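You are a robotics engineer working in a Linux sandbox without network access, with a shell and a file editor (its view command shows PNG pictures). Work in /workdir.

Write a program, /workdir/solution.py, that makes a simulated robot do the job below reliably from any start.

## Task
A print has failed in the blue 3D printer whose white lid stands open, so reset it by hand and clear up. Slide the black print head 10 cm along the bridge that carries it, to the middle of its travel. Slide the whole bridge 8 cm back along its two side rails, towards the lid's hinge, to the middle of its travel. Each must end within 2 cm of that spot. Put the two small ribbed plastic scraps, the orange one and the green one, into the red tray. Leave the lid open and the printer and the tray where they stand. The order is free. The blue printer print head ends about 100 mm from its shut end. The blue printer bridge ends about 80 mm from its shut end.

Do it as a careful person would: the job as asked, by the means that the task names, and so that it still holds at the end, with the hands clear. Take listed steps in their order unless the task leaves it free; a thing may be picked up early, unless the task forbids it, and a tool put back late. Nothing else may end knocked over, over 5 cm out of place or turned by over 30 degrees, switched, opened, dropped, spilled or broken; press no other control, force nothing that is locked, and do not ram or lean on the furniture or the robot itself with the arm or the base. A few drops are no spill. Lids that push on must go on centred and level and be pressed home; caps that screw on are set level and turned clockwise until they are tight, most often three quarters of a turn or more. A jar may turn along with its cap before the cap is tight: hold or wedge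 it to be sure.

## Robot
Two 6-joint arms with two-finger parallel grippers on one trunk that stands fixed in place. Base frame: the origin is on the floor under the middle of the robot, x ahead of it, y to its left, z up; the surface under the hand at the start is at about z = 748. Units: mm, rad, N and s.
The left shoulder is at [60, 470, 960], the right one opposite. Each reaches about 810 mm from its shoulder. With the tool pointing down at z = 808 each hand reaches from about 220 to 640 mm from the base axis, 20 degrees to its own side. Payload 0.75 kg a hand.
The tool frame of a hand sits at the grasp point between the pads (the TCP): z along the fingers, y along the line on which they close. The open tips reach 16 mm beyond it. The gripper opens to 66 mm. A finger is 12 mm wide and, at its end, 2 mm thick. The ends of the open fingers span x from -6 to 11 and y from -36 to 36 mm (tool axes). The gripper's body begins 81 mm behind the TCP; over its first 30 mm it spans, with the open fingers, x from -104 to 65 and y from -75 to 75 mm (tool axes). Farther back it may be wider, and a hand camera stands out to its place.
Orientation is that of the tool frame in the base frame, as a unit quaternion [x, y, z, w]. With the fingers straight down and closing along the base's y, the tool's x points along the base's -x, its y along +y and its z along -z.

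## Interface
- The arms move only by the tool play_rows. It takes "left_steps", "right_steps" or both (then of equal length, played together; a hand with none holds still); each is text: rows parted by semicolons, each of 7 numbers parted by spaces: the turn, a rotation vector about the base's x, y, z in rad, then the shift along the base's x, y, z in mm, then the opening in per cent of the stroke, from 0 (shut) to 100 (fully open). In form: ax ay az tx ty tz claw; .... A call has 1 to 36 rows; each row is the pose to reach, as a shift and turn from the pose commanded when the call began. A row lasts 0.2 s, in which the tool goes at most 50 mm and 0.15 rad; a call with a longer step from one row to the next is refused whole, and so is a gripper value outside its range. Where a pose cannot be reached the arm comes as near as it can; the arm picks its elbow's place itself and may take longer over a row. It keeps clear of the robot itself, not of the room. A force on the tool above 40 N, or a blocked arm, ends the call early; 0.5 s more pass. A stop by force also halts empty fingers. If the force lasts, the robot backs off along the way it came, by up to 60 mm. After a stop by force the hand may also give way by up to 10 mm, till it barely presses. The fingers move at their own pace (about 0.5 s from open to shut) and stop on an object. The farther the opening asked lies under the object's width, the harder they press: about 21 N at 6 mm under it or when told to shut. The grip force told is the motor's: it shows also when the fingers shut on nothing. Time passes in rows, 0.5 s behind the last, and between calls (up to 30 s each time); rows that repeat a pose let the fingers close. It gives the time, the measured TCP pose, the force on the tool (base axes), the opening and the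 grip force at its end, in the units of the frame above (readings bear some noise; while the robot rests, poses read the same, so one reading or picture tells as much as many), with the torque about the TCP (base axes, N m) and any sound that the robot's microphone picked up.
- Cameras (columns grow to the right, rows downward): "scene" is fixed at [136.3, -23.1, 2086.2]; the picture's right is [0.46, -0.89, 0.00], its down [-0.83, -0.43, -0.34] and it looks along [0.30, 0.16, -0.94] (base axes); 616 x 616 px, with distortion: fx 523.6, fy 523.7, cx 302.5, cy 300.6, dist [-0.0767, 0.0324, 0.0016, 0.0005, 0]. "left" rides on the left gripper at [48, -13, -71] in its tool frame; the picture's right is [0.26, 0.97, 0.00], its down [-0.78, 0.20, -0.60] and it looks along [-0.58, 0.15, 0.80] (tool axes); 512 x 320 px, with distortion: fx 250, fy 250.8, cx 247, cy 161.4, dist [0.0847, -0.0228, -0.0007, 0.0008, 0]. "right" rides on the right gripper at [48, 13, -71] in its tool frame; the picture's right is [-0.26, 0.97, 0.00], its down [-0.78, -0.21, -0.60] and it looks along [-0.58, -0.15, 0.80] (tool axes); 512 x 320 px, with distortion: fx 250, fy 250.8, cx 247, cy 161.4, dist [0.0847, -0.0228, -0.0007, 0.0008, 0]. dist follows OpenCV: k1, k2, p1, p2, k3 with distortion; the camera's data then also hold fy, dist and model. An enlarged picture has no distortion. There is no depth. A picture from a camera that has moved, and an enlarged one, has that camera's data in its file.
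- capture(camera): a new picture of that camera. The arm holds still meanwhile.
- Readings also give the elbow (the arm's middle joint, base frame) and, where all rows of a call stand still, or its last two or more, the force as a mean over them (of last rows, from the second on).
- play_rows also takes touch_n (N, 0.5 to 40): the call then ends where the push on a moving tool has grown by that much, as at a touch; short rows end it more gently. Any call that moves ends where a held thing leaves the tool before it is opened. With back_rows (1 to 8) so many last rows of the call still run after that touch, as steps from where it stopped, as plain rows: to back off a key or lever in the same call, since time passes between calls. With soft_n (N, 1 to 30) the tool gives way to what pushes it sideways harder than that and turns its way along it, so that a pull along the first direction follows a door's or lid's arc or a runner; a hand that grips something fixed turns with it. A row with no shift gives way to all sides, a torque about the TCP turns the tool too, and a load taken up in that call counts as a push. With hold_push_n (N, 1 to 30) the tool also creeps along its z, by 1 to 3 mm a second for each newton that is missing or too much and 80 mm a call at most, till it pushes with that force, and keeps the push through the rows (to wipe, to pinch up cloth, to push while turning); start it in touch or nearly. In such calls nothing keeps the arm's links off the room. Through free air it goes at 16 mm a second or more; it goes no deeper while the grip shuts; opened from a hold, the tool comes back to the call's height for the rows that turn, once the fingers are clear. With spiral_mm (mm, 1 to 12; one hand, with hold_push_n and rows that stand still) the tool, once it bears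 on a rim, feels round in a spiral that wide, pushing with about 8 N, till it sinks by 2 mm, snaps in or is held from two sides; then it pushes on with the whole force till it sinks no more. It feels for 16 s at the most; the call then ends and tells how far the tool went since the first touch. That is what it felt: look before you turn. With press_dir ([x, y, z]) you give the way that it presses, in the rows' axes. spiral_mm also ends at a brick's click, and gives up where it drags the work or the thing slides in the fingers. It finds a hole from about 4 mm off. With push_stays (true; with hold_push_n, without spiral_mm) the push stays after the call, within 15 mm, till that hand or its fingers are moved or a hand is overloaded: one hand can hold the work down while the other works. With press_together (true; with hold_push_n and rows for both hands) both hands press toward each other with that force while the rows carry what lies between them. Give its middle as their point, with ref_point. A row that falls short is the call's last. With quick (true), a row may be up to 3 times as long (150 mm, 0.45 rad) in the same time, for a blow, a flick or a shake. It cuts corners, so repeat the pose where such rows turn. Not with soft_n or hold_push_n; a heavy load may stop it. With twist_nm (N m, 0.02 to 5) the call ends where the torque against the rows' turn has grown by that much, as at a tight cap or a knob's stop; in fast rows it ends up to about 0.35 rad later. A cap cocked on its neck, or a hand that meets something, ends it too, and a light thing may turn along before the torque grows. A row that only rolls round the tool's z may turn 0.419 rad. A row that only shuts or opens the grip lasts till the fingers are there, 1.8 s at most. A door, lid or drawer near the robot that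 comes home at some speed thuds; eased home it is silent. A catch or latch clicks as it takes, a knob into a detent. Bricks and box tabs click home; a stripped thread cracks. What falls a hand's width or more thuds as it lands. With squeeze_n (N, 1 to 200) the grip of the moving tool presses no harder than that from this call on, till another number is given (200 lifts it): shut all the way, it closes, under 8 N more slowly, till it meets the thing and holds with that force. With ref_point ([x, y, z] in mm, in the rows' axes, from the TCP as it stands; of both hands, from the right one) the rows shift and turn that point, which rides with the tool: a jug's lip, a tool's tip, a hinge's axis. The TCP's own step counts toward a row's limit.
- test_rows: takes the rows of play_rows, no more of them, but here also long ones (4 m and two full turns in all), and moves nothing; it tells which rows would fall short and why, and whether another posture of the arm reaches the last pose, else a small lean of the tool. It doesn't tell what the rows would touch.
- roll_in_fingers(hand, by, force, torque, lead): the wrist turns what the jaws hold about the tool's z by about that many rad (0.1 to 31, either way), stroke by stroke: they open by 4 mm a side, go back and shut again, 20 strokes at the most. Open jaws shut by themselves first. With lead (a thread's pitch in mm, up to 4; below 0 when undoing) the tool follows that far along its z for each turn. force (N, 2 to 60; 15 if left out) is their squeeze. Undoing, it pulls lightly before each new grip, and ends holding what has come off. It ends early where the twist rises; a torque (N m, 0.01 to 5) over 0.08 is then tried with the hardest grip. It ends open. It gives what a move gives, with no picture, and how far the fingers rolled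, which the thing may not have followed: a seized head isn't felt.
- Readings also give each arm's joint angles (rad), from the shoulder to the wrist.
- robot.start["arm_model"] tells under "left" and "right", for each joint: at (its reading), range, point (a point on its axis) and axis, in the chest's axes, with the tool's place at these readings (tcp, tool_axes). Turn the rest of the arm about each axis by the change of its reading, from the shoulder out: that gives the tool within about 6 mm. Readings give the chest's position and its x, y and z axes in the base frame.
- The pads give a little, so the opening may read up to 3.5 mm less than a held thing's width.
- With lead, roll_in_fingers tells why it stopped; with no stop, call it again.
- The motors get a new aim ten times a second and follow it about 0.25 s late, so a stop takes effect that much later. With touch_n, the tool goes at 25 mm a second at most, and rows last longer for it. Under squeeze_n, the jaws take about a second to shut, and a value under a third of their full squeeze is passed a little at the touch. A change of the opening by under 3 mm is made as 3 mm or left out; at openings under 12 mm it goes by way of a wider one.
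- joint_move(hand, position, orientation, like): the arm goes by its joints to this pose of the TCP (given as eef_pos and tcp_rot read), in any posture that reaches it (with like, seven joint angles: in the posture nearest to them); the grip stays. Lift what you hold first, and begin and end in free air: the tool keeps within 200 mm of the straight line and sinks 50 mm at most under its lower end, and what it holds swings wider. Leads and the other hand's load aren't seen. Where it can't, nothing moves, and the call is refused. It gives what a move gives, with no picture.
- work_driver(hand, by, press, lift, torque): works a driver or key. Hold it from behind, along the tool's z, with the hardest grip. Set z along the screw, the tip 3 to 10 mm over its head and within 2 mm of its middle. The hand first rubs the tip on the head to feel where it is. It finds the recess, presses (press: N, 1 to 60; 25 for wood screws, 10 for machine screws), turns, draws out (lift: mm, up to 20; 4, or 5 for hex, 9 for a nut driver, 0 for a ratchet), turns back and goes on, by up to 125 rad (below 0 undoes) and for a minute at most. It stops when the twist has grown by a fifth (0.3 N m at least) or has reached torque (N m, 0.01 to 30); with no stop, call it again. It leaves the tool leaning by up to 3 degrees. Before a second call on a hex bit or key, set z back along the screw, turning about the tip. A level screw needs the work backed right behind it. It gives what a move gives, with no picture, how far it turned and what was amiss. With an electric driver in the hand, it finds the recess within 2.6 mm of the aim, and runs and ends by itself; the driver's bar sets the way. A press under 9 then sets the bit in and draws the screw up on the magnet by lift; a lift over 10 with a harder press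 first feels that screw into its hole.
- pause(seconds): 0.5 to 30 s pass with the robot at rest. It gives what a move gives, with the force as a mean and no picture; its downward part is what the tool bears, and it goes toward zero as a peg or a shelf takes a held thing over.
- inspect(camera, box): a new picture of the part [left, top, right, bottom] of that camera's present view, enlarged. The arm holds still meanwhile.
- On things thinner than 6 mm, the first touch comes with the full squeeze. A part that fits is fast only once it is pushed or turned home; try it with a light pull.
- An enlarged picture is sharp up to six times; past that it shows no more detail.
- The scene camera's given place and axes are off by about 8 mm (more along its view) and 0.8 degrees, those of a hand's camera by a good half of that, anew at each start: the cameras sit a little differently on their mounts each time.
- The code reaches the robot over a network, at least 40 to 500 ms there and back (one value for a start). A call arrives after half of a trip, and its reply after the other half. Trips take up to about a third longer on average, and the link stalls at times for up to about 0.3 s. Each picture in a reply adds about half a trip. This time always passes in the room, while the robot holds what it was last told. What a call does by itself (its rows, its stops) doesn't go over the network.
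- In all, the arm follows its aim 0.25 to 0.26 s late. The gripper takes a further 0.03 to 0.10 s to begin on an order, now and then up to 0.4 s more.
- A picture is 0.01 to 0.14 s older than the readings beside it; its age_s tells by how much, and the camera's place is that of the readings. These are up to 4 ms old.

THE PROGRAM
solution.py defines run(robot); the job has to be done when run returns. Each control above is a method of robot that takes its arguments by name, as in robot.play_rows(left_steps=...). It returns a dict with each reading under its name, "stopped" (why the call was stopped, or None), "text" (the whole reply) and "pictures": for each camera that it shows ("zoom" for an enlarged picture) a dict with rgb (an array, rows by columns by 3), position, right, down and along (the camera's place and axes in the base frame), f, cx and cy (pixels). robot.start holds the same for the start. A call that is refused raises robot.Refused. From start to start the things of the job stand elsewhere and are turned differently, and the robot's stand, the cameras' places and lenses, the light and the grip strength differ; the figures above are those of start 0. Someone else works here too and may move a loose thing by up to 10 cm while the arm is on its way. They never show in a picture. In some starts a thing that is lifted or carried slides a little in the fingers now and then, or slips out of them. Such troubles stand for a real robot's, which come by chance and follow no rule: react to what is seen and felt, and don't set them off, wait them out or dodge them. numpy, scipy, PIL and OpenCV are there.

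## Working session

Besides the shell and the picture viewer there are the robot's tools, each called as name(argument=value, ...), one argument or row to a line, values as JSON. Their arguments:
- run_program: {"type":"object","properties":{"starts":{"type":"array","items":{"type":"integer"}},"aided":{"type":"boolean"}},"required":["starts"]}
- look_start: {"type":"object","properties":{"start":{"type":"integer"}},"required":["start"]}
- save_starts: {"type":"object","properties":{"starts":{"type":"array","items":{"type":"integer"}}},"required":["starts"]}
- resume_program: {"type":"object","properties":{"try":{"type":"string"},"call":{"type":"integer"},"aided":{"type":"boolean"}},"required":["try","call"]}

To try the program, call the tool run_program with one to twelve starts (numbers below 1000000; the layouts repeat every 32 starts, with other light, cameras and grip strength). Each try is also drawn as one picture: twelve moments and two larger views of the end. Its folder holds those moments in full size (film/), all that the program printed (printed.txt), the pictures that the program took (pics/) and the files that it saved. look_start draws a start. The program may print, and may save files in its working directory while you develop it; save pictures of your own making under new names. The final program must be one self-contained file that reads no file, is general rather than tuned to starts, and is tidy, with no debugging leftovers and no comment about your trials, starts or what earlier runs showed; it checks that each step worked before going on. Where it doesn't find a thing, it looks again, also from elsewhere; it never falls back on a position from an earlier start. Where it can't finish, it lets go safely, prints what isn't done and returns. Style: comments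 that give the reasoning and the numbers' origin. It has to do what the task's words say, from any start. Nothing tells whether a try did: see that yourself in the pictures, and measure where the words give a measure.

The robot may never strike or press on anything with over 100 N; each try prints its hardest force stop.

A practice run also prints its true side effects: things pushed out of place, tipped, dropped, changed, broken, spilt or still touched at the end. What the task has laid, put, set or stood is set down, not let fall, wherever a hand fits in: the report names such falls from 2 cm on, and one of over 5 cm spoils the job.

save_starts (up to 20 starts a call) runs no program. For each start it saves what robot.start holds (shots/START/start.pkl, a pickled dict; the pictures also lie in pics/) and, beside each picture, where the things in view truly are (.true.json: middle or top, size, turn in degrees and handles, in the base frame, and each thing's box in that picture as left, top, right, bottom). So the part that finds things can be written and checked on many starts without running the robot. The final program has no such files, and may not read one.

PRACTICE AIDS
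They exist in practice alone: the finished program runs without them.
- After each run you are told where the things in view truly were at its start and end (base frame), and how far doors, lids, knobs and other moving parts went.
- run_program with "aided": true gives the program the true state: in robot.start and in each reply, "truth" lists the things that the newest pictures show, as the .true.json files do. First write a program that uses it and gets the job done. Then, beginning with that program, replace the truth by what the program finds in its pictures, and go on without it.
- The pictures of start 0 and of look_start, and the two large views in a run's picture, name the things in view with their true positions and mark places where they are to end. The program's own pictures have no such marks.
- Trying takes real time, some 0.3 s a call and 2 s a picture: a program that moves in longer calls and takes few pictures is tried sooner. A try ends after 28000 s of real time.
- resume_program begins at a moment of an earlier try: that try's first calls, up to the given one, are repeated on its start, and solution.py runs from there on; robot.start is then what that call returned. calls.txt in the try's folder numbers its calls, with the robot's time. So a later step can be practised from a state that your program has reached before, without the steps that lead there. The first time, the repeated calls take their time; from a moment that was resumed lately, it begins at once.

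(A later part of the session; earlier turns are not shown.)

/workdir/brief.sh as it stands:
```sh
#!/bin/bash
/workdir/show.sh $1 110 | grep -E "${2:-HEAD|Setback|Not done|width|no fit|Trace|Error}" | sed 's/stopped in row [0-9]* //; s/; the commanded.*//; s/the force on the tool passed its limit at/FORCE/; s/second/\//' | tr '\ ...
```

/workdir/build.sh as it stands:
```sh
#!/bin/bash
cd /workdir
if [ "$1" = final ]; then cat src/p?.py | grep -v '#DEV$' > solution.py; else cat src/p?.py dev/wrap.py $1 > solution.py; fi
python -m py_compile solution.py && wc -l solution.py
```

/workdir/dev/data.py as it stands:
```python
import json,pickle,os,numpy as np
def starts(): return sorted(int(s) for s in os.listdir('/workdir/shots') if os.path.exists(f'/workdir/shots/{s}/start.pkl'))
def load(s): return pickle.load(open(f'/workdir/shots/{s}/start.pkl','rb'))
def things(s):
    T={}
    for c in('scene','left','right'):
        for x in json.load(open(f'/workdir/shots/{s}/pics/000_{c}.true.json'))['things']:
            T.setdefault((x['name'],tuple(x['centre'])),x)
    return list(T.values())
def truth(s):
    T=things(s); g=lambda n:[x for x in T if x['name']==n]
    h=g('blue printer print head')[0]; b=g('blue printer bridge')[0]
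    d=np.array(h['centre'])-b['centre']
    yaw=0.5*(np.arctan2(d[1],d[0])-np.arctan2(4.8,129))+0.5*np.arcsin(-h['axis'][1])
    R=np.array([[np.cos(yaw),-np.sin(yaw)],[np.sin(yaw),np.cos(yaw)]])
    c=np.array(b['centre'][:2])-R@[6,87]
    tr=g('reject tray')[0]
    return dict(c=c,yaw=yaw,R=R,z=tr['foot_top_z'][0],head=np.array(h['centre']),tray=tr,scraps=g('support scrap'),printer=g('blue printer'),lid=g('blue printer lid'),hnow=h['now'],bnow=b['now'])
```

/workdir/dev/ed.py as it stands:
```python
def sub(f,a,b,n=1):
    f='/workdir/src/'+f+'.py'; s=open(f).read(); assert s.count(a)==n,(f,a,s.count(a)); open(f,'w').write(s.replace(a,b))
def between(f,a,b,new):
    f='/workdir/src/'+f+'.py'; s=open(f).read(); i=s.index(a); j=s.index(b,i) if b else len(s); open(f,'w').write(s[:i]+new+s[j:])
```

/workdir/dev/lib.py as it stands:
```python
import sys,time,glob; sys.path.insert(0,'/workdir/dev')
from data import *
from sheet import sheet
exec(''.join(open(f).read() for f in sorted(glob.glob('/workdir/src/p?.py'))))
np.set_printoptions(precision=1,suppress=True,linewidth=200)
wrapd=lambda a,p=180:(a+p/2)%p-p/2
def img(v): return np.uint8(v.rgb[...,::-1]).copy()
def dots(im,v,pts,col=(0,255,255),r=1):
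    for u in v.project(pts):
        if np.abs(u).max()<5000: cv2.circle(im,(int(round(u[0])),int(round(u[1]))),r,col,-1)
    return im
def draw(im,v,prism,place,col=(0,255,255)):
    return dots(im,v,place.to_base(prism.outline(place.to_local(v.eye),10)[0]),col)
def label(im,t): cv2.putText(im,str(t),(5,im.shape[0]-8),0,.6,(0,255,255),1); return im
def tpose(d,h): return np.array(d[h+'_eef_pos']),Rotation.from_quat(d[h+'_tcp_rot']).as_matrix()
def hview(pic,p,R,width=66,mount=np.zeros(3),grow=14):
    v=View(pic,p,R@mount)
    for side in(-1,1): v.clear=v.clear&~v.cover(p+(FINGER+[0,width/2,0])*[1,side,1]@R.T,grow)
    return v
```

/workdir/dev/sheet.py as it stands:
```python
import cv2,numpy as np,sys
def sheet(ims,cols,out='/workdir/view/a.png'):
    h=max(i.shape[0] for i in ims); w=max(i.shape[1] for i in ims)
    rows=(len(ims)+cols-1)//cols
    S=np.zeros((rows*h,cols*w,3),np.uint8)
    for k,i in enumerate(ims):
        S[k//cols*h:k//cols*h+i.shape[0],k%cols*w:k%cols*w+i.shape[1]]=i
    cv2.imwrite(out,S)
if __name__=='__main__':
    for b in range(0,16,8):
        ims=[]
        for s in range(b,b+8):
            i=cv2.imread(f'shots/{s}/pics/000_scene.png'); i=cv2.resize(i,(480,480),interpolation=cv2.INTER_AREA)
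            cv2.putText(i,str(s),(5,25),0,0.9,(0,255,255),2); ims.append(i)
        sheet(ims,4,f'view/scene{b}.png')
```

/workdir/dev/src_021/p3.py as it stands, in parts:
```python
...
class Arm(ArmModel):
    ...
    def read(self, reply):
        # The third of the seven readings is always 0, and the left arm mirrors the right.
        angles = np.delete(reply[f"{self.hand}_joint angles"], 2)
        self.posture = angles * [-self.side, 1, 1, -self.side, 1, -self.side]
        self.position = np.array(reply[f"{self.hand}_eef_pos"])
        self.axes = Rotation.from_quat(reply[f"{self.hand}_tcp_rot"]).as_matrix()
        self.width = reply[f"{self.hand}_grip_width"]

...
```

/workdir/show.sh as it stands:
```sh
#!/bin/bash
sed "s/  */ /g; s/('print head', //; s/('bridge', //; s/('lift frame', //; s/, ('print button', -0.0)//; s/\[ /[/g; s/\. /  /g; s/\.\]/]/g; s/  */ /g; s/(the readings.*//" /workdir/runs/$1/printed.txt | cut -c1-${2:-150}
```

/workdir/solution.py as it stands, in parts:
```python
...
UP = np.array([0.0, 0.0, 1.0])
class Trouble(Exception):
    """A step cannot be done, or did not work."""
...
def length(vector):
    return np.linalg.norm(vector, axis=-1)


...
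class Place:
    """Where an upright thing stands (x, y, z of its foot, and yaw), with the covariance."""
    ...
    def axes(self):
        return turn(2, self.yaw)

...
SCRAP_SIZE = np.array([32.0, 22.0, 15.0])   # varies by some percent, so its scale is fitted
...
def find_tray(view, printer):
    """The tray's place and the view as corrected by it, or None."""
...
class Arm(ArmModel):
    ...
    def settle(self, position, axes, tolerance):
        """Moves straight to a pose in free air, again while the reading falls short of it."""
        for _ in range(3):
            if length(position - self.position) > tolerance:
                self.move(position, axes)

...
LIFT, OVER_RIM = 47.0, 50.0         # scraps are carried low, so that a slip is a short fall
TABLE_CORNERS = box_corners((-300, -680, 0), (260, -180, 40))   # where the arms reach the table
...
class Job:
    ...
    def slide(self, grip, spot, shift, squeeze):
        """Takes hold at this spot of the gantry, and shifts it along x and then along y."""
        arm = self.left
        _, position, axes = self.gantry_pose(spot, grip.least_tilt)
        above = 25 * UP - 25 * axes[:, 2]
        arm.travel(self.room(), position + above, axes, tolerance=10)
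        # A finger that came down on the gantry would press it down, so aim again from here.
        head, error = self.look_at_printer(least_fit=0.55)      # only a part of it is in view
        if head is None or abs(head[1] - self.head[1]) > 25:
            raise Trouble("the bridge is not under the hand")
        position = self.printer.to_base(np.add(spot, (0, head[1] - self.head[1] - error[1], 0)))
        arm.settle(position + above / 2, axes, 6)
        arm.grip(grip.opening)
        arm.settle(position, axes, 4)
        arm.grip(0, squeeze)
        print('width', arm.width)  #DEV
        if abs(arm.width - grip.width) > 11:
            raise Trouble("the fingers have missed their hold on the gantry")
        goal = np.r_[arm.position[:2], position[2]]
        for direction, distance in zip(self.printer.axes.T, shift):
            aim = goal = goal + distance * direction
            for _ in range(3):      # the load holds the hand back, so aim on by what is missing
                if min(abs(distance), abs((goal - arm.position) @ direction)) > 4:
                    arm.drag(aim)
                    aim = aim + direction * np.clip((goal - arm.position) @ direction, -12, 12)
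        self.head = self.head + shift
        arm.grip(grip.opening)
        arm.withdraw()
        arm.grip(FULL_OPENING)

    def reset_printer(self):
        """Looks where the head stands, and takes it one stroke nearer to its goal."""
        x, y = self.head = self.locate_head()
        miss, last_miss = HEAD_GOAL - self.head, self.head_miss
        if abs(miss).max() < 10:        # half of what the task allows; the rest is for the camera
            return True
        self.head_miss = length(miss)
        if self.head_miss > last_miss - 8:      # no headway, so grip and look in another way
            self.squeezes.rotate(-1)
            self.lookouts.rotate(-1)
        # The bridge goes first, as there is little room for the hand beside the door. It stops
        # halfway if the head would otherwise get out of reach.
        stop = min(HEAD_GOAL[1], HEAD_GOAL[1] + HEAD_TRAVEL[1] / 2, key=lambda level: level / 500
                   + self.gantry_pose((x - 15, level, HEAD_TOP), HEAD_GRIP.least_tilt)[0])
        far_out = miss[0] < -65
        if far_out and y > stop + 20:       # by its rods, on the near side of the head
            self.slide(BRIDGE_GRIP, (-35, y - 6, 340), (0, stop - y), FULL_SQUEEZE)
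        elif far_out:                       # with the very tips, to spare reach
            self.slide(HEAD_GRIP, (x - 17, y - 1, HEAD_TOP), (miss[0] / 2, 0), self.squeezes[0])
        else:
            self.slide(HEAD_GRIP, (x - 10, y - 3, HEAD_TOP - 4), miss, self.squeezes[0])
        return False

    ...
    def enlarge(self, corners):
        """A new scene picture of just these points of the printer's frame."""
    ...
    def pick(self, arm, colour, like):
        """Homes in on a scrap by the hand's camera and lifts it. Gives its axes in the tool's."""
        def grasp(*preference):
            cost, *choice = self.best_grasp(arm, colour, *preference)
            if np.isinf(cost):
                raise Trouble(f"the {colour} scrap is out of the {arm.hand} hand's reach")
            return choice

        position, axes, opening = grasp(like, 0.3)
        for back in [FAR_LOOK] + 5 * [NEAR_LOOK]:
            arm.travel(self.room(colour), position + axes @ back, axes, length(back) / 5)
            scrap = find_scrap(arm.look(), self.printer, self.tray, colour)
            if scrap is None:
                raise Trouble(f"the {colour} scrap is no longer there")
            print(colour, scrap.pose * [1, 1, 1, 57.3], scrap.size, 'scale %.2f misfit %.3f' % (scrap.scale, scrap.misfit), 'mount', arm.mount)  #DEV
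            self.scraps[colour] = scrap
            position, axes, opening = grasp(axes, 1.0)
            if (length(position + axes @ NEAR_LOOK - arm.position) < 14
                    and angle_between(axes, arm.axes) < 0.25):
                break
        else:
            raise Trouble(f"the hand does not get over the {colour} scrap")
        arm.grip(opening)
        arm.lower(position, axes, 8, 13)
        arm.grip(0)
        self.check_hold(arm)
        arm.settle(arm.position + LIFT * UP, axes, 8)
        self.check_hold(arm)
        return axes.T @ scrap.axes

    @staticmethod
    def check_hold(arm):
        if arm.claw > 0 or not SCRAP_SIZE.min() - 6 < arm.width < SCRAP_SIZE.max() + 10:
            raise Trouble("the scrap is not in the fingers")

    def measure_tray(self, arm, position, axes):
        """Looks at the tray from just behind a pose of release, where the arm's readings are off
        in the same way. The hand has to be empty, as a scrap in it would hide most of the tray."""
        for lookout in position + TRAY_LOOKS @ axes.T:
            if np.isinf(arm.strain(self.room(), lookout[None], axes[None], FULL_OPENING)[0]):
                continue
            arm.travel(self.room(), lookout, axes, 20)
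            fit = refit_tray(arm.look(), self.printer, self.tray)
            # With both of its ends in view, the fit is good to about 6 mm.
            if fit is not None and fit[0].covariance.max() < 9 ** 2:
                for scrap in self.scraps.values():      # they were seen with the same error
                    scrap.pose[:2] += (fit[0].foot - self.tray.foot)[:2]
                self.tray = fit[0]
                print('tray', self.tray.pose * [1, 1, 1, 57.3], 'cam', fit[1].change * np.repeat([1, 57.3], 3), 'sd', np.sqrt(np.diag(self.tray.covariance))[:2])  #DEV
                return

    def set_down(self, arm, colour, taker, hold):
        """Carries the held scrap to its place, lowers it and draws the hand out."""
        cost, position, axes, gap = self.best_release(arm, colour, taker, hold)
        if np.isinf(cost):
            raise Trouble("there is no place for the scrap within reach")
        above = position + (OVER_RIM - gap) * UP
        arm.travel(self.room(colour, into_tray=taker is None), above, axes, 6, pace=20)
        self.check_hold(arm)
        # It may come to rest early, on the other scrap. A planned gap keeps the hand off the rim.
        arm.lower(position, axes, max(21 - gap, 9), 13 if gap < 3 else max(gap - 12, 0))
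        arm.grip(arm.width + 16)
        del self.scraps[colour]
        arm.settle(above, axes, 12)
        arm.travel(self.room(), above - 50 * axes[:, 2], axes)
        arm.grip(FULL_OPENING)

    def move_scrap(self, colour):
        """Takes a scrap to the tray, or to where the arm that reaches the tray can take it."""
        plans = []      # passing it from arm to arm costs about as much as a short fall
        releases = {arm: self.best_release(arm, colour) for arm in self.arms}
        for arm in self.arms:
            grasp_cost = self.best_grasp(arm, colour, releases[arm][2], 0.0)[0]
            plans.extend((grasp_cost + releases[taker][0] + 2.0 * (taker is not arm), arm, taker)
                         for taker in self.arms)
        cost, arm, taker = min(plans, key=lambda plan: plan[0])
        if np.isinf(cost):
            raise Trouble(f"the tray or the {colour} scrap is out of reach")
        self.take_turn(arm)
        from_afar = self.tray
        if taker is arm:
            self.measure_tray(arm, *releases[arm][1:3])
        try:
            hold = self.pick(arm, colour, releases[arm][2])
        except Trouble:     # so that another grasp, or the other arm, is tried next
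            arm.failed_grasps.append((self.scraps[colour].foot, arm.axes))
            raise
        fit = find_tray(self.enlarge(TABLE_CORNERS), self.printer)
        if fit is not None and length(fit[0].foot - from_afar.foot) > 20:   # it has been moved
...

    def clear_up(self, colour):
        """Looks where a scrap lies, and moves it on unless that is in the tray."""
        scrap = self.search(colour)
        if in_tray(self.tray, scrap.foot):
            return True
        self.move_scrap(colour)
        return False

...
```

run_program(
  starts=[431,436,437],
  aided=true,
)

```text
start 431: the program ran to its end; ended at 197 s after 144 calls; force stops 0; side effects: none; picture: runs/023_start431/film.png
truly, at the start (base frame, mm): blue printer print head middle [697.0, 241.0, 1067.0], slid to 0.0 (shut 0.0, open 200.0); blue printer bridge middle [568.0, 246.0, 1073.0], slid to 160.0 (shut 0.0, open 165.0); support scrap middle [371.0, -44.0, 749.0], turned -22.0 degrees; reject tray middle [592.0, -213.0, 761.0], turned -165.0 degrees; support scrap middle [450.0, -209.0, 749.0], turned -140.0 degrees
truly, at the end (base frame, mm): blue printer print head middle [589.0, 168.0, 1065.0], slid to 101.9 (shut 0.0, open 200.0); blue printer bridge middle [562.0, 166.0, 1071.0], slid to 79.4 (shut 0.0, open 165.0); support scrap middle [591.0, -203.0, 753.0], turned -46.0 degrees; reject tray middle [596.0, -212.0, 761.0], turned -165.0 degrees; support scrap middle [650.0, -213.0, 753.0], turned 173.0 degrees; filament spool middle [398.0, 172.0, 887.0], turned -95.0 degrees
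truly, parts that move: blue printer print head slides from 0 (shut) to 200 (open) mm: 0 at the start, 0 to 101.9 on the way, 101.9 at the end; blue printer bridge slides from 0 (shut) to 165 (open) mm: 160 at the start, 73.8 to 160 on the way, 79.4 at the end; blue printer lid turns from 0 (shut) to 100 (open) degrees: 100 at the start, 100 to 100 on the way, 100 at the end; blue printer lift frame slides from 0 (shut) to 144 (open) mm: 0.4 at the start, 0.4 to 2.1 on the way, 2.1 at the end; blue printer door turns from 0 (shut) to 110 (open) degrees: 0 at the start, 0 to 0 on the way, 0 at the end

start 436: the program ran to its end; ended at 206 s after 132 calls; force stops 0; side effects: none; picture: runs/023_start436/film.png
truly, at the start (base frame, mm): blue printer print head middle [668.0, 468.0, 1082.0], slid to 0.0 (shut 0.0, open 200.0); blue printer bridge middle [539.0, 471.0, 1087.0], slid to 160.0 (shut 0.0, open 165.0); support scrap middle [450.0, 130.0, 764.0], turned 7.0 degrees; reject tray middle [568.0, -15.0, 776.0], turned -6.0 degrees; support scrap middle [348.0, -13.0, 764.0], turned 165.0 degrees; blue printer lid middle [516.0, 176.0, 1274.0], turned to 100.0 degrees (shut 0.0, open 100.0); blue printer lift frame middle [568.0, 316.0, 1085.0], slid to 0.4 (shut 0.0, open 144.0); blue printer door middle [519.0, 547.0, 991.0], turned to 0.0 degrees (shut 0.0, open 110.0)
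truly, at the end (base frame, mm): blue printer print head middle [566.0, 396.0, 1080.0], slid to 97.8 (shut 0.0, open 200.0); blue printer bridge middle [534.0, 394.0, 1086.0], slid to 82.3 (shut 0.0, open 165.0); support scrap middle [526.0, -39.0, 768.0], turned -30.0 degrees; reject tray middle [569.0, -14.0, 776.0], turned -6.0 degrees; support scrap middle [570.0, -10.0, 768.0], turned 140.0 degrees
truly, parts that move: blue printer print head slides from 0 (shut) to 200 (open) mm: 0 at the start, 0 to 97.8 on the way, 97.8 at the end; blue printer bridge slides from 0 (shut) to 165 (open) mm: 160 at the start, 81.9 to 160 on the way, 82.3 at the end; blue printer lid turns from 0 (shut) to 100 (open) degrees: 100 at the start, 100 to 100 on the way, 100 at the end; blue printer lift frame slides from 0 (shut) to 144 (open) mm: 0.4 at the start, 0.4 to 1.9 on the way, 1.9 at the end; blue printer door turns from 0 (shut) to 110 (open) degrees: 0 at the start, 0 to 0 on the way, 0 at the end

start 437: the program ran to its end; ended at 190 s after 138 calls; force stops 1, the hardest at 40 N; side effects: none; picture: runs/023_start437/film.png
truly, at the start (base frame, mm): blue printer print head middle [659.0, 217.0, 1074.0], slid to 0.0 (shut 0.0, open 200.0); blue printer bridge middle [530.0, 225.0, 1080.0], slid to 160.0 (shut 0.0, open 165.0); support scrap middle [300.0, -345.0, 756.0], turned -150.0 degrees; reject tray middle [569.0, -209.0, 769.0], turned 18.0 degrees; support scrap middle [367.0, -263.0, 756.0], turned 155.0 degrees; blue printer door middle [514.0, 302.0, 984.0], turned to 0.0 degrees (shut 0.0, open 110.0); blue printer power switch middle [397.0, 315.0, 856.0], turned to -12.0 degrees (shut -12.0, open 12.0); filament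 spool middle [359.0, 154.0, 895.0], turned -96.0 degrees
truly, at the end (base frame, mm): blue printer print head middle [555.0, 152.0, 1073.0], slid to 97.8 (shut 0.0, open 200.0); blue printer bridge middle [523.0, 150.0, 1079.0], slid to 85.0 (shut 0.0, open 165.0); support scrap middle [582.0, -197.0, 760.0], turned -165.0 degrees; reject tray middle [570.0, -209.0, 769.0], turned 18.0 degrees; support scrap middle [535.0, -226.0, 760.0], turned 96.0 degrees; filament spool middle [359.0, 154.0, 895.0], turned -96.0 degrees; blue printer door middle [514.0, 302.0, 984.0], turned to 0.0 degrees (shut 0.0, open 110.0)
truly, parts that move: blue printer print head slides from 0 (shut) to 200 (open) mm: 0 at the start, 0 to 100.2 on the way, 97.8 at the end; blue printer bridge slides from 0 (shut) to 165 (open) mm: 160 at the start, 83.2 to 160 on the way, 85 at the end; blue printer door turns from 0 (shut) to 110 (open) degrees: 0 at the start, 0 to 0 on the way, 0 at the end; blue printer power switch turns from -12 (shut) to 12 (open) degrees: -12 at the start, -12 to -12 on the way, -12 at the end; blue printer lift frame slides from 0 (shut) to 144 (open) mm: 0.4 at the start, 0.4 to 1.7 on the way, 1.7 at the end; blue printer lid turns from 0 (shut) to 100 (open) degrees: 100 at the start, 100 to 100 on the way, 100 at the end
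```

```bash
cd /workdir && ./show.sh 023_start437 125 | grep -B6 -A3 -m1 Setback | sed 's/way [-+]* lead \[[^]]*\]//'; echo; grep -n -i -B5 -A2 "stop" runs/022_start436/calls.txt | cut -c1-220; ls runs/022_start436/pics | grep png | tr '\n' ' '; cd dev; cat > t_headbias.py <<'E'
import re,glob,numpy as np
R=[]
for f in sorted(glob.glob('/workdir/runs/0[12]*/printed.txt')):
    if int(f.split('/')[3][:3])<16: continue
    L=open(f).read().split('\n'); 
    for i,l in enumerate(L):
        if l.startswith('HEAD') and 'pic' in L[i-2] and ('go_over' in L[i-3] or 'go_over' in L[i-4]):
            m=np.array(l[6:l.index(']')].split(),float); t=re.findall(r"head', ([-\d.]+)|bridge', ([-\d.]+)",L[i-2]); t=[float(a or b) for a,b in t]
            if len(t)==2 and t[0]>70: R.append((*t,*(m-t),int(f.split('start')[1].split('/')[0])%32))
R=np.array(R); print(len(R),R.mean(0).round(1),R.std(0).round(1),R.min(0),R.max(0)); print(R[np.argsort(-abs(R[:,2]))[:6]].round(1))
E
python t_headbias.py
```

```text
 #36 l settle to [633 180 1118] err [-0.2 0.3 0 ]  F [0 -2 5] w 65.9 bend 0.53
 #37 l settle to [642 179 1097] err [0.2 -0.5 -0 ]  F [3 -2 6] w 65.9 bend 0.56
width 41.9
 #39 l slide to [591 184 1097] err [7.3 3.6 -8.8]  F [30 -15 4] w 44.1 bend 0.54
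 #40 l slide to [584 185 1097] err [3.3 3.9 -6.4]  F [-6 8 -11] w 44.9 bend 0.52
 #41 l slide to [588 185 1097] err [-1.2 1 -6.3]  F [-28 20 -14] w 44.9 bend 0.49
Setback: stopped in row 1 (left hand): the force on the tool passed its limit at 40 N 
 #44 l settle to [559 204 1142] err [1.2 -0.6 -7.4]  F [0 0 -7] w 65.9 bend 0.49
 #45 l go_over_p to [360 199 1234] err [-1.6 1.2 6.5]  F [1 -1 -6] w 65.9 bend 0.57
 #46 pic6 left [54.0), 127.3), 1.2)]

000_left.png 000_right.png 000_scene.png 002_left.png 004_left.png 023_left.png 025_left.png 038_left.png 041_left.png 051_left.png 054_left.png 065_left.png 068_zoom.png 069_zoom.png 072_right.png 074_right.png 077_right.png 093_zoom.png 097_right.png 099_right.png 102_right.png 106_zoom.png 110_left.png 112_left.png 122_zoom.png 145_zoom.png 148_right.png 150_right.png 152_right.png 163_zoom.png 181_zoom.png 182_zoom.png 186_right.png 188_right.png 190_right.png 201_zoom.png 216_zoom.png 217_zoom.png 63 [97.2 80.1 -0.6  1.6 17. ] [4.9 4.  5.8 7.2 9.1] [ 84.3  64.3 -39.8  -7.9   0. ] [111.9  87.8   7.3  32.7  31. ]
[[111.9  64.3 -39.8  32.7   5. ]
 [ 96.6  82.6 -11.2  16.8   5. ]
 [ 88.4  82.7   7.3  -7.9   9. ]
 [ 97.8  82.3  -5.7  -0.5  20. ]
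 [ 94.7  79.5   5.7  -0.8  20. ]
 [ 98.2  74.9  -4.9   4.6  17. ]]
```

```bash
cd /workdir && sed -n 58,76p runs/022_start436/calls.txt | cut -c1-170; grep -l "" runs/01[6-9]*/printed.txt runs/02*/printed.txt | while read f; do d=$(basename $(dirname $f)); s=${d#*start}; if [ $((s%32)) = 5 ] || [ $((s%32)) = 9 ]; then echo $d; ./brief.sh $d "HEAD|Setback|width|pic. left|pic1[01] left" | sed 's/ #[0-9]* pic/p/g; s/left //g; s/)//g' | cut -c1-900; fi; done; cd dev; python - <<'E'
from lib import *
ims=[label(cv2.imread(f'/workdir/runs/022_start436/pics/{n}.png'),n) for n in('074_right','077_right','099_right','102_right','110_left','112_left')]
sheet(ims,3)
E
```

```text
58 94.2 s play_rows
59 94.5 s capture
60 96.4 s play_rows
61 96.6 s capture
62 98.3 s play_rows
63 99.4 s play_rows
64 100.4 s play_rows
65 101.8 s play_rows
66 103.1 s play_rows
67 104.2 s play_rows
68 105.6 s play_rows
69 107.7 s play_rows
70 108.7 s play_rows
71 110.0 s play_rows
72 113.5 s play_rows
73 116.8 s play_rows
74 117.0 s inspect
75 123.2 s play_rows
76 124.8 s play_rows
016_start233
p0 [0.0, 160.0, 0.4];HEAD [-2.3 160 ] fit 1.05 / 0.84;p1 [0.0, 160.0, 0.4];HEAD [-3.1 160.3] fit 1.08 / 0.85;p2 [0.0, 160.0, 0.6];HEAD [-1.6 161.2] fit 1.12 / 0.85;p3 [0.0, 160.0, 0.6];HEAD [-0.4 159.5] fit 1.14 / 0.77;width 31.0;p4 [0.0, 122.8, 0.8];HEAD [-3 115.6] fit 1.00 / 0.80;p5 [0.0, 122.8, 0.8];HEAD [-2.6 116.2] fit 0.80 / 0.54;width 43.5;p6 [52.2, 124.7, 1.2];HEAD [63.1 118 ] fit 0.99 / 0.80;p7 [52.2, 124.7, 1.2];HEAD [55.9 119.3] fit 0.74 / 0.61;width 45.4;p8 [88.4, 82.7, 1.7];HEAD [95.7 74.8] fit 0.87 / 0.63;Setback: the scrap is not in the fingers;
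017_start261
p0 [0.0, 160.0, 0.4];HEAD [-5.5 158.4] fit 1.02 / 0.82;p1 [0.0, 160.0, 0.4];HEAD [-3 159.5] fit 1.09 / 0.95;p2 [0.0, 160.0, 0.7];HEAD [-3.8 159 ] fit 1.06 / 0.87;p3 [0.0, 160.0, 0.7];HEAD [-4.6 157.8] fit 1.08 / 0.77;width 33.1;p4 [0.0, 117.1, 2.4];HEAD [1.9 117.5] fit 1.14 / 0.87;p5 [0.0, 117.1, 2.4];HEAD [-4.3 116.3] fit 0.74 / 0.39;width 43.3;Setback: (hand: FORCE 40 N ;p6 [25.3, 121.6, 2.7];HEAD [34.8 121.5] fit 1.01 / 0.88;p7 [25.3, 121.6, 2.7];HEAD [16.6 124.6] fit 0.79 / 0.72;width 45.6;Setback: (hand: the held thing the tool;p8 [42.9, 128.0, 3.0];HEAD [47.4 127.8] fit 1.17 / 0.92;p9 [42.9, 128.0, 3.0];HEAD [42.9 130 ] fit 0.86 / 0.69;width 45.2;p10 [96.6, 82.6, 3.5];HEAD [85.4 99.4] fit 0.61 / 0.57;p11 [96.6, 82.6, 3.5];HEAD [90.4 85.1] fit 0.75 / 0.57;width 47.9;HEAD [72.1 97 ] fit 0.45 / 0.52;HEAD [113.5 64.4] fit 1.14 / 0.84;HEAD [112 66.4] fit 0.95 / 0.73;width 47.5;HEAD [106
021_start425
Setback: the orange scrap is no longer there;
```

View /workdir/view/a.png

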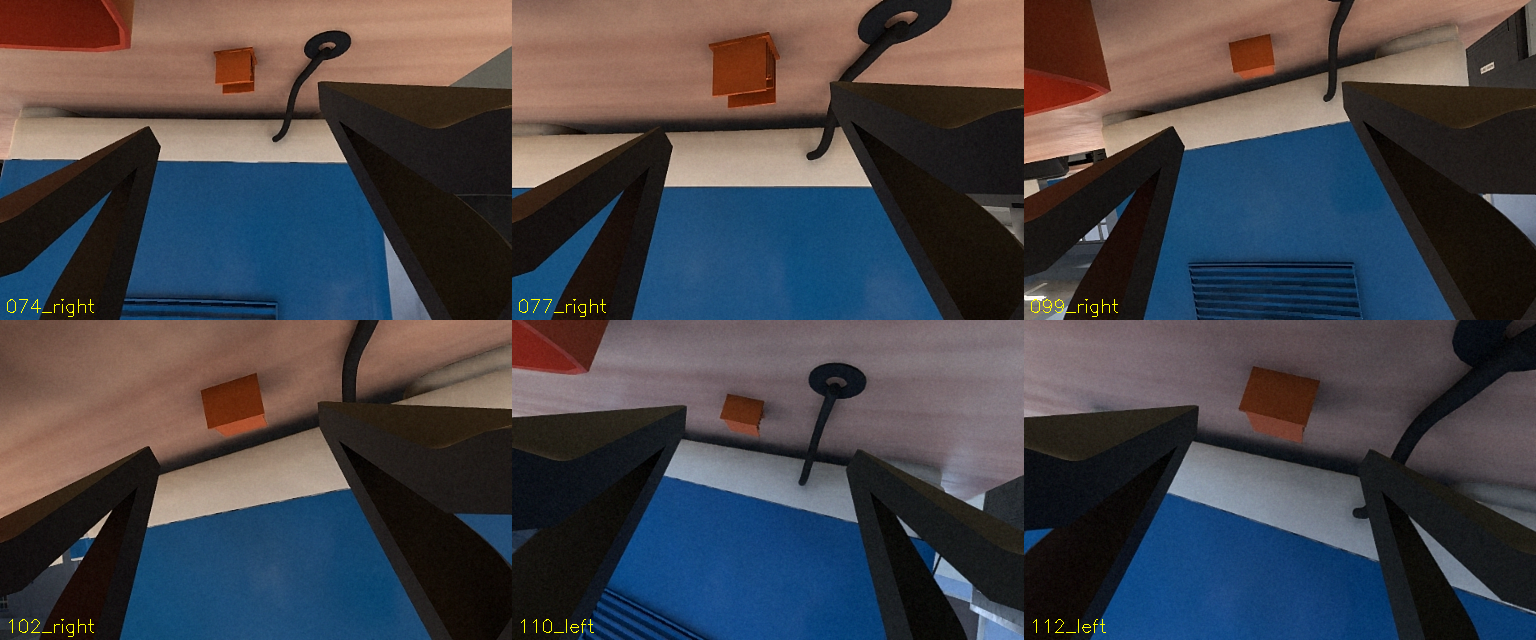

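```bash
cd /workdir/dev && cat > t_stroke.py <<'E'
import re,glob,sys,numpy as np
R=[]
for f in sorted(glob.glob('/workdir/runs/0*/printed.txt')):
    if int(f.split('/')[3][:3])<int(sys.argv[1]): continue
    L=open(f).read().split('\n'); S=[]
    for i,l in enumerate(L):
        if l.startswith('HEAD') and 'pic' in L[i-2] and ('go_over' in L[i-3]):
            m=np.array(l[6:l.index(']')].split(),float); t=re.findall(r"head', ([-\d.]+)|bridge', ([-\d.]+)",L[i-2]); t=[float(a or b) for a,b in t]
            if len(t)==2: S.append((m,np.array(t)))
    for (m0,t0),(m1,t1) in zip(S,S[1:]):
        if m0[0]>35 and t1[0]>80: R.append((*([100,80]-m0),*(m0-t0),*(t1-t0-([100,80]-m0)),*(t1-[100,80]),*(m1-t1)))
R=np.array(R); np.set_printoptions(precision=1,suppress=True,linewidth=200)
print('plan, meas err before, stroke err, final err, meas err after')
for m in (R[:,0]>25,R[:,0]<=25): print(m.sum(),R[m].mean(0),R[m].std(0),abs(R[m]).max(0) if m.any() else '')
print(R[R[:,0]<=25])
E
python t_stroke.py 18
```

```text
plan, meas err before, stroke err, final err, meas err after
33 [43.5 -7.1  3.4 -0.4 -0.3  0.3 -3.7  0.7  0.3 -0.6] [ 3.8 17.9  2.7  1.3  4.3  2.7  4.5  2.9  2.6  1.3] [53.8 51.3  9.7  2.8 13.7  5.8 15.7  5.2  5.7  2.8]
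2 [14.6  1.4 -2.2  2.5 -1.5  0.4  0.8 -2.1 -2.2  1.7] [4.2 1.2 0.9 0.2 2.  1.2 1.2 1.5 0.7 0.4] [18.8  2.6  3.1  2.7  3.5  1.6  1.9  3.6  2.9  2.1]
[[18.8  0.2 -3.1  2.7 -3.5 -0.9 -0.4 -3.6 -2.9  2.1]
 [10.4  2.6 -1.3  2.2  0.6  1.6  1.9 -0.6 -1.5  1.3]]
```

```bash
cd /workdir/dev && python - <<'E'
from ed import *
sub('p4','''        if abs(miss).max() < 10:        # half of what the task allows; the rest is for the camera''',
'''        if abs(miss).max() < 8:         # the task allows 20; the rest is for the camera's error''')
sub('p4','''                if min(abs(distance), abs((goal - arm.position) @ direction)) > 4:
''','''                if min(abs(distance), np.sign(distance) * (goal - arm.position) @ direction) > 4:
''')
sub('p4','''Homes in on a scrap by the hand's camera and lifts it.''','''Homes in on a scrap by the hand's camera and grips it.''')
sub('p4','''        self.check_hold(arm)
        arm.settle(arm.position + LIFT * UP, axes, 8)
        self.check_hold(arm)
        return axes.T''','''        self.check_hold(arm)
        return axes.T''')
between('p4','''        from_afar = self.tray
''','''    def clear_up''','''        scrap, from_afar = self.scraps[colour], self.tray
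        try:
            if taker is arm:
                self.measure_tray(arm, *releases[arm][1:3])
            hold = self.pick(arm, colour, releases[arm][2])
            self.follow_tray(from_afar)
            self.deliver(arm, colour, None if taker is arm else taker, hold)
        except Trouble:     # so that another grasp, or the other arm, is tried next
            arm.failed_grasps.append((scrap.foot, arm.axes))
            raise

''')
sub('p4','''    def set_down(self, arm, colour, taker, hold):
''','''    def follow_tray(self, from_afar):
        """Allows for someone having moved the tray since the scene camera saw it at from_afar."""
        fit = find_tray(self.enlarge(TABLE_CORNERS), self.printer)
        if fit is not None and length(fit[0].foot - from_afar.foot) > 20:
            self.tray = Place(self.tray.pose + fit[0].pose - from_afar.pose)
            print('Setback: tray moved')  #DEV

    def set_down(self, arm, colour, taker, hold):
''')
sub('p4','''    def move_scrap(self, colour):
''','''    def deliver(self, arm, colour, taker, hold):
        """Lifts the gripped scrap and sets it down. Friction alone may trip the force stop, so
        the hand keeps hold after a setback; in the end it lays the scrap back on the table."""
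        height = arm.position[2] + LIFT
        for receiver in (taker, taker, taker, arm, arm):
            try:
                arm.settle(np.r_[arm.position[:2], max(height, arm.position[2])], arm.axes, 10)
                self.check_hold(arm)
                return self.set_down(arm, colour, receiver, hold)
            except Trouble as trouble:
                if not self.holds_scrap(arm):
                    raise
                print(f"Setback: {trouble}")
        raise Trouble("the scrap cannot be set down")

    def move_scrap(self, colour):
''')
between('p4','''    @staticmethod
    def check_hold''','''    def measure_tray''','''    @staticmethod
    def holds_scrap(arm):
        """The pads give by a few mm, and the scrap may be held across its corners."""
        return arm.claw == 0 and SCRAP_SIZE.min() - 6 < arm.width < SCRAP_SIZE.max() + 10

    def check_hold(self, arm):
        if not self.holds_scrap(arm):
            raise Trouble("the scrap is not in the fingers")

''')
E
cd .. && ./build.sh final && awk 'length>100{print FILENAME": "FNR": "length}' solution.py; ./build.sh
```

```text
1304 solution.py
1357 solution.py
```

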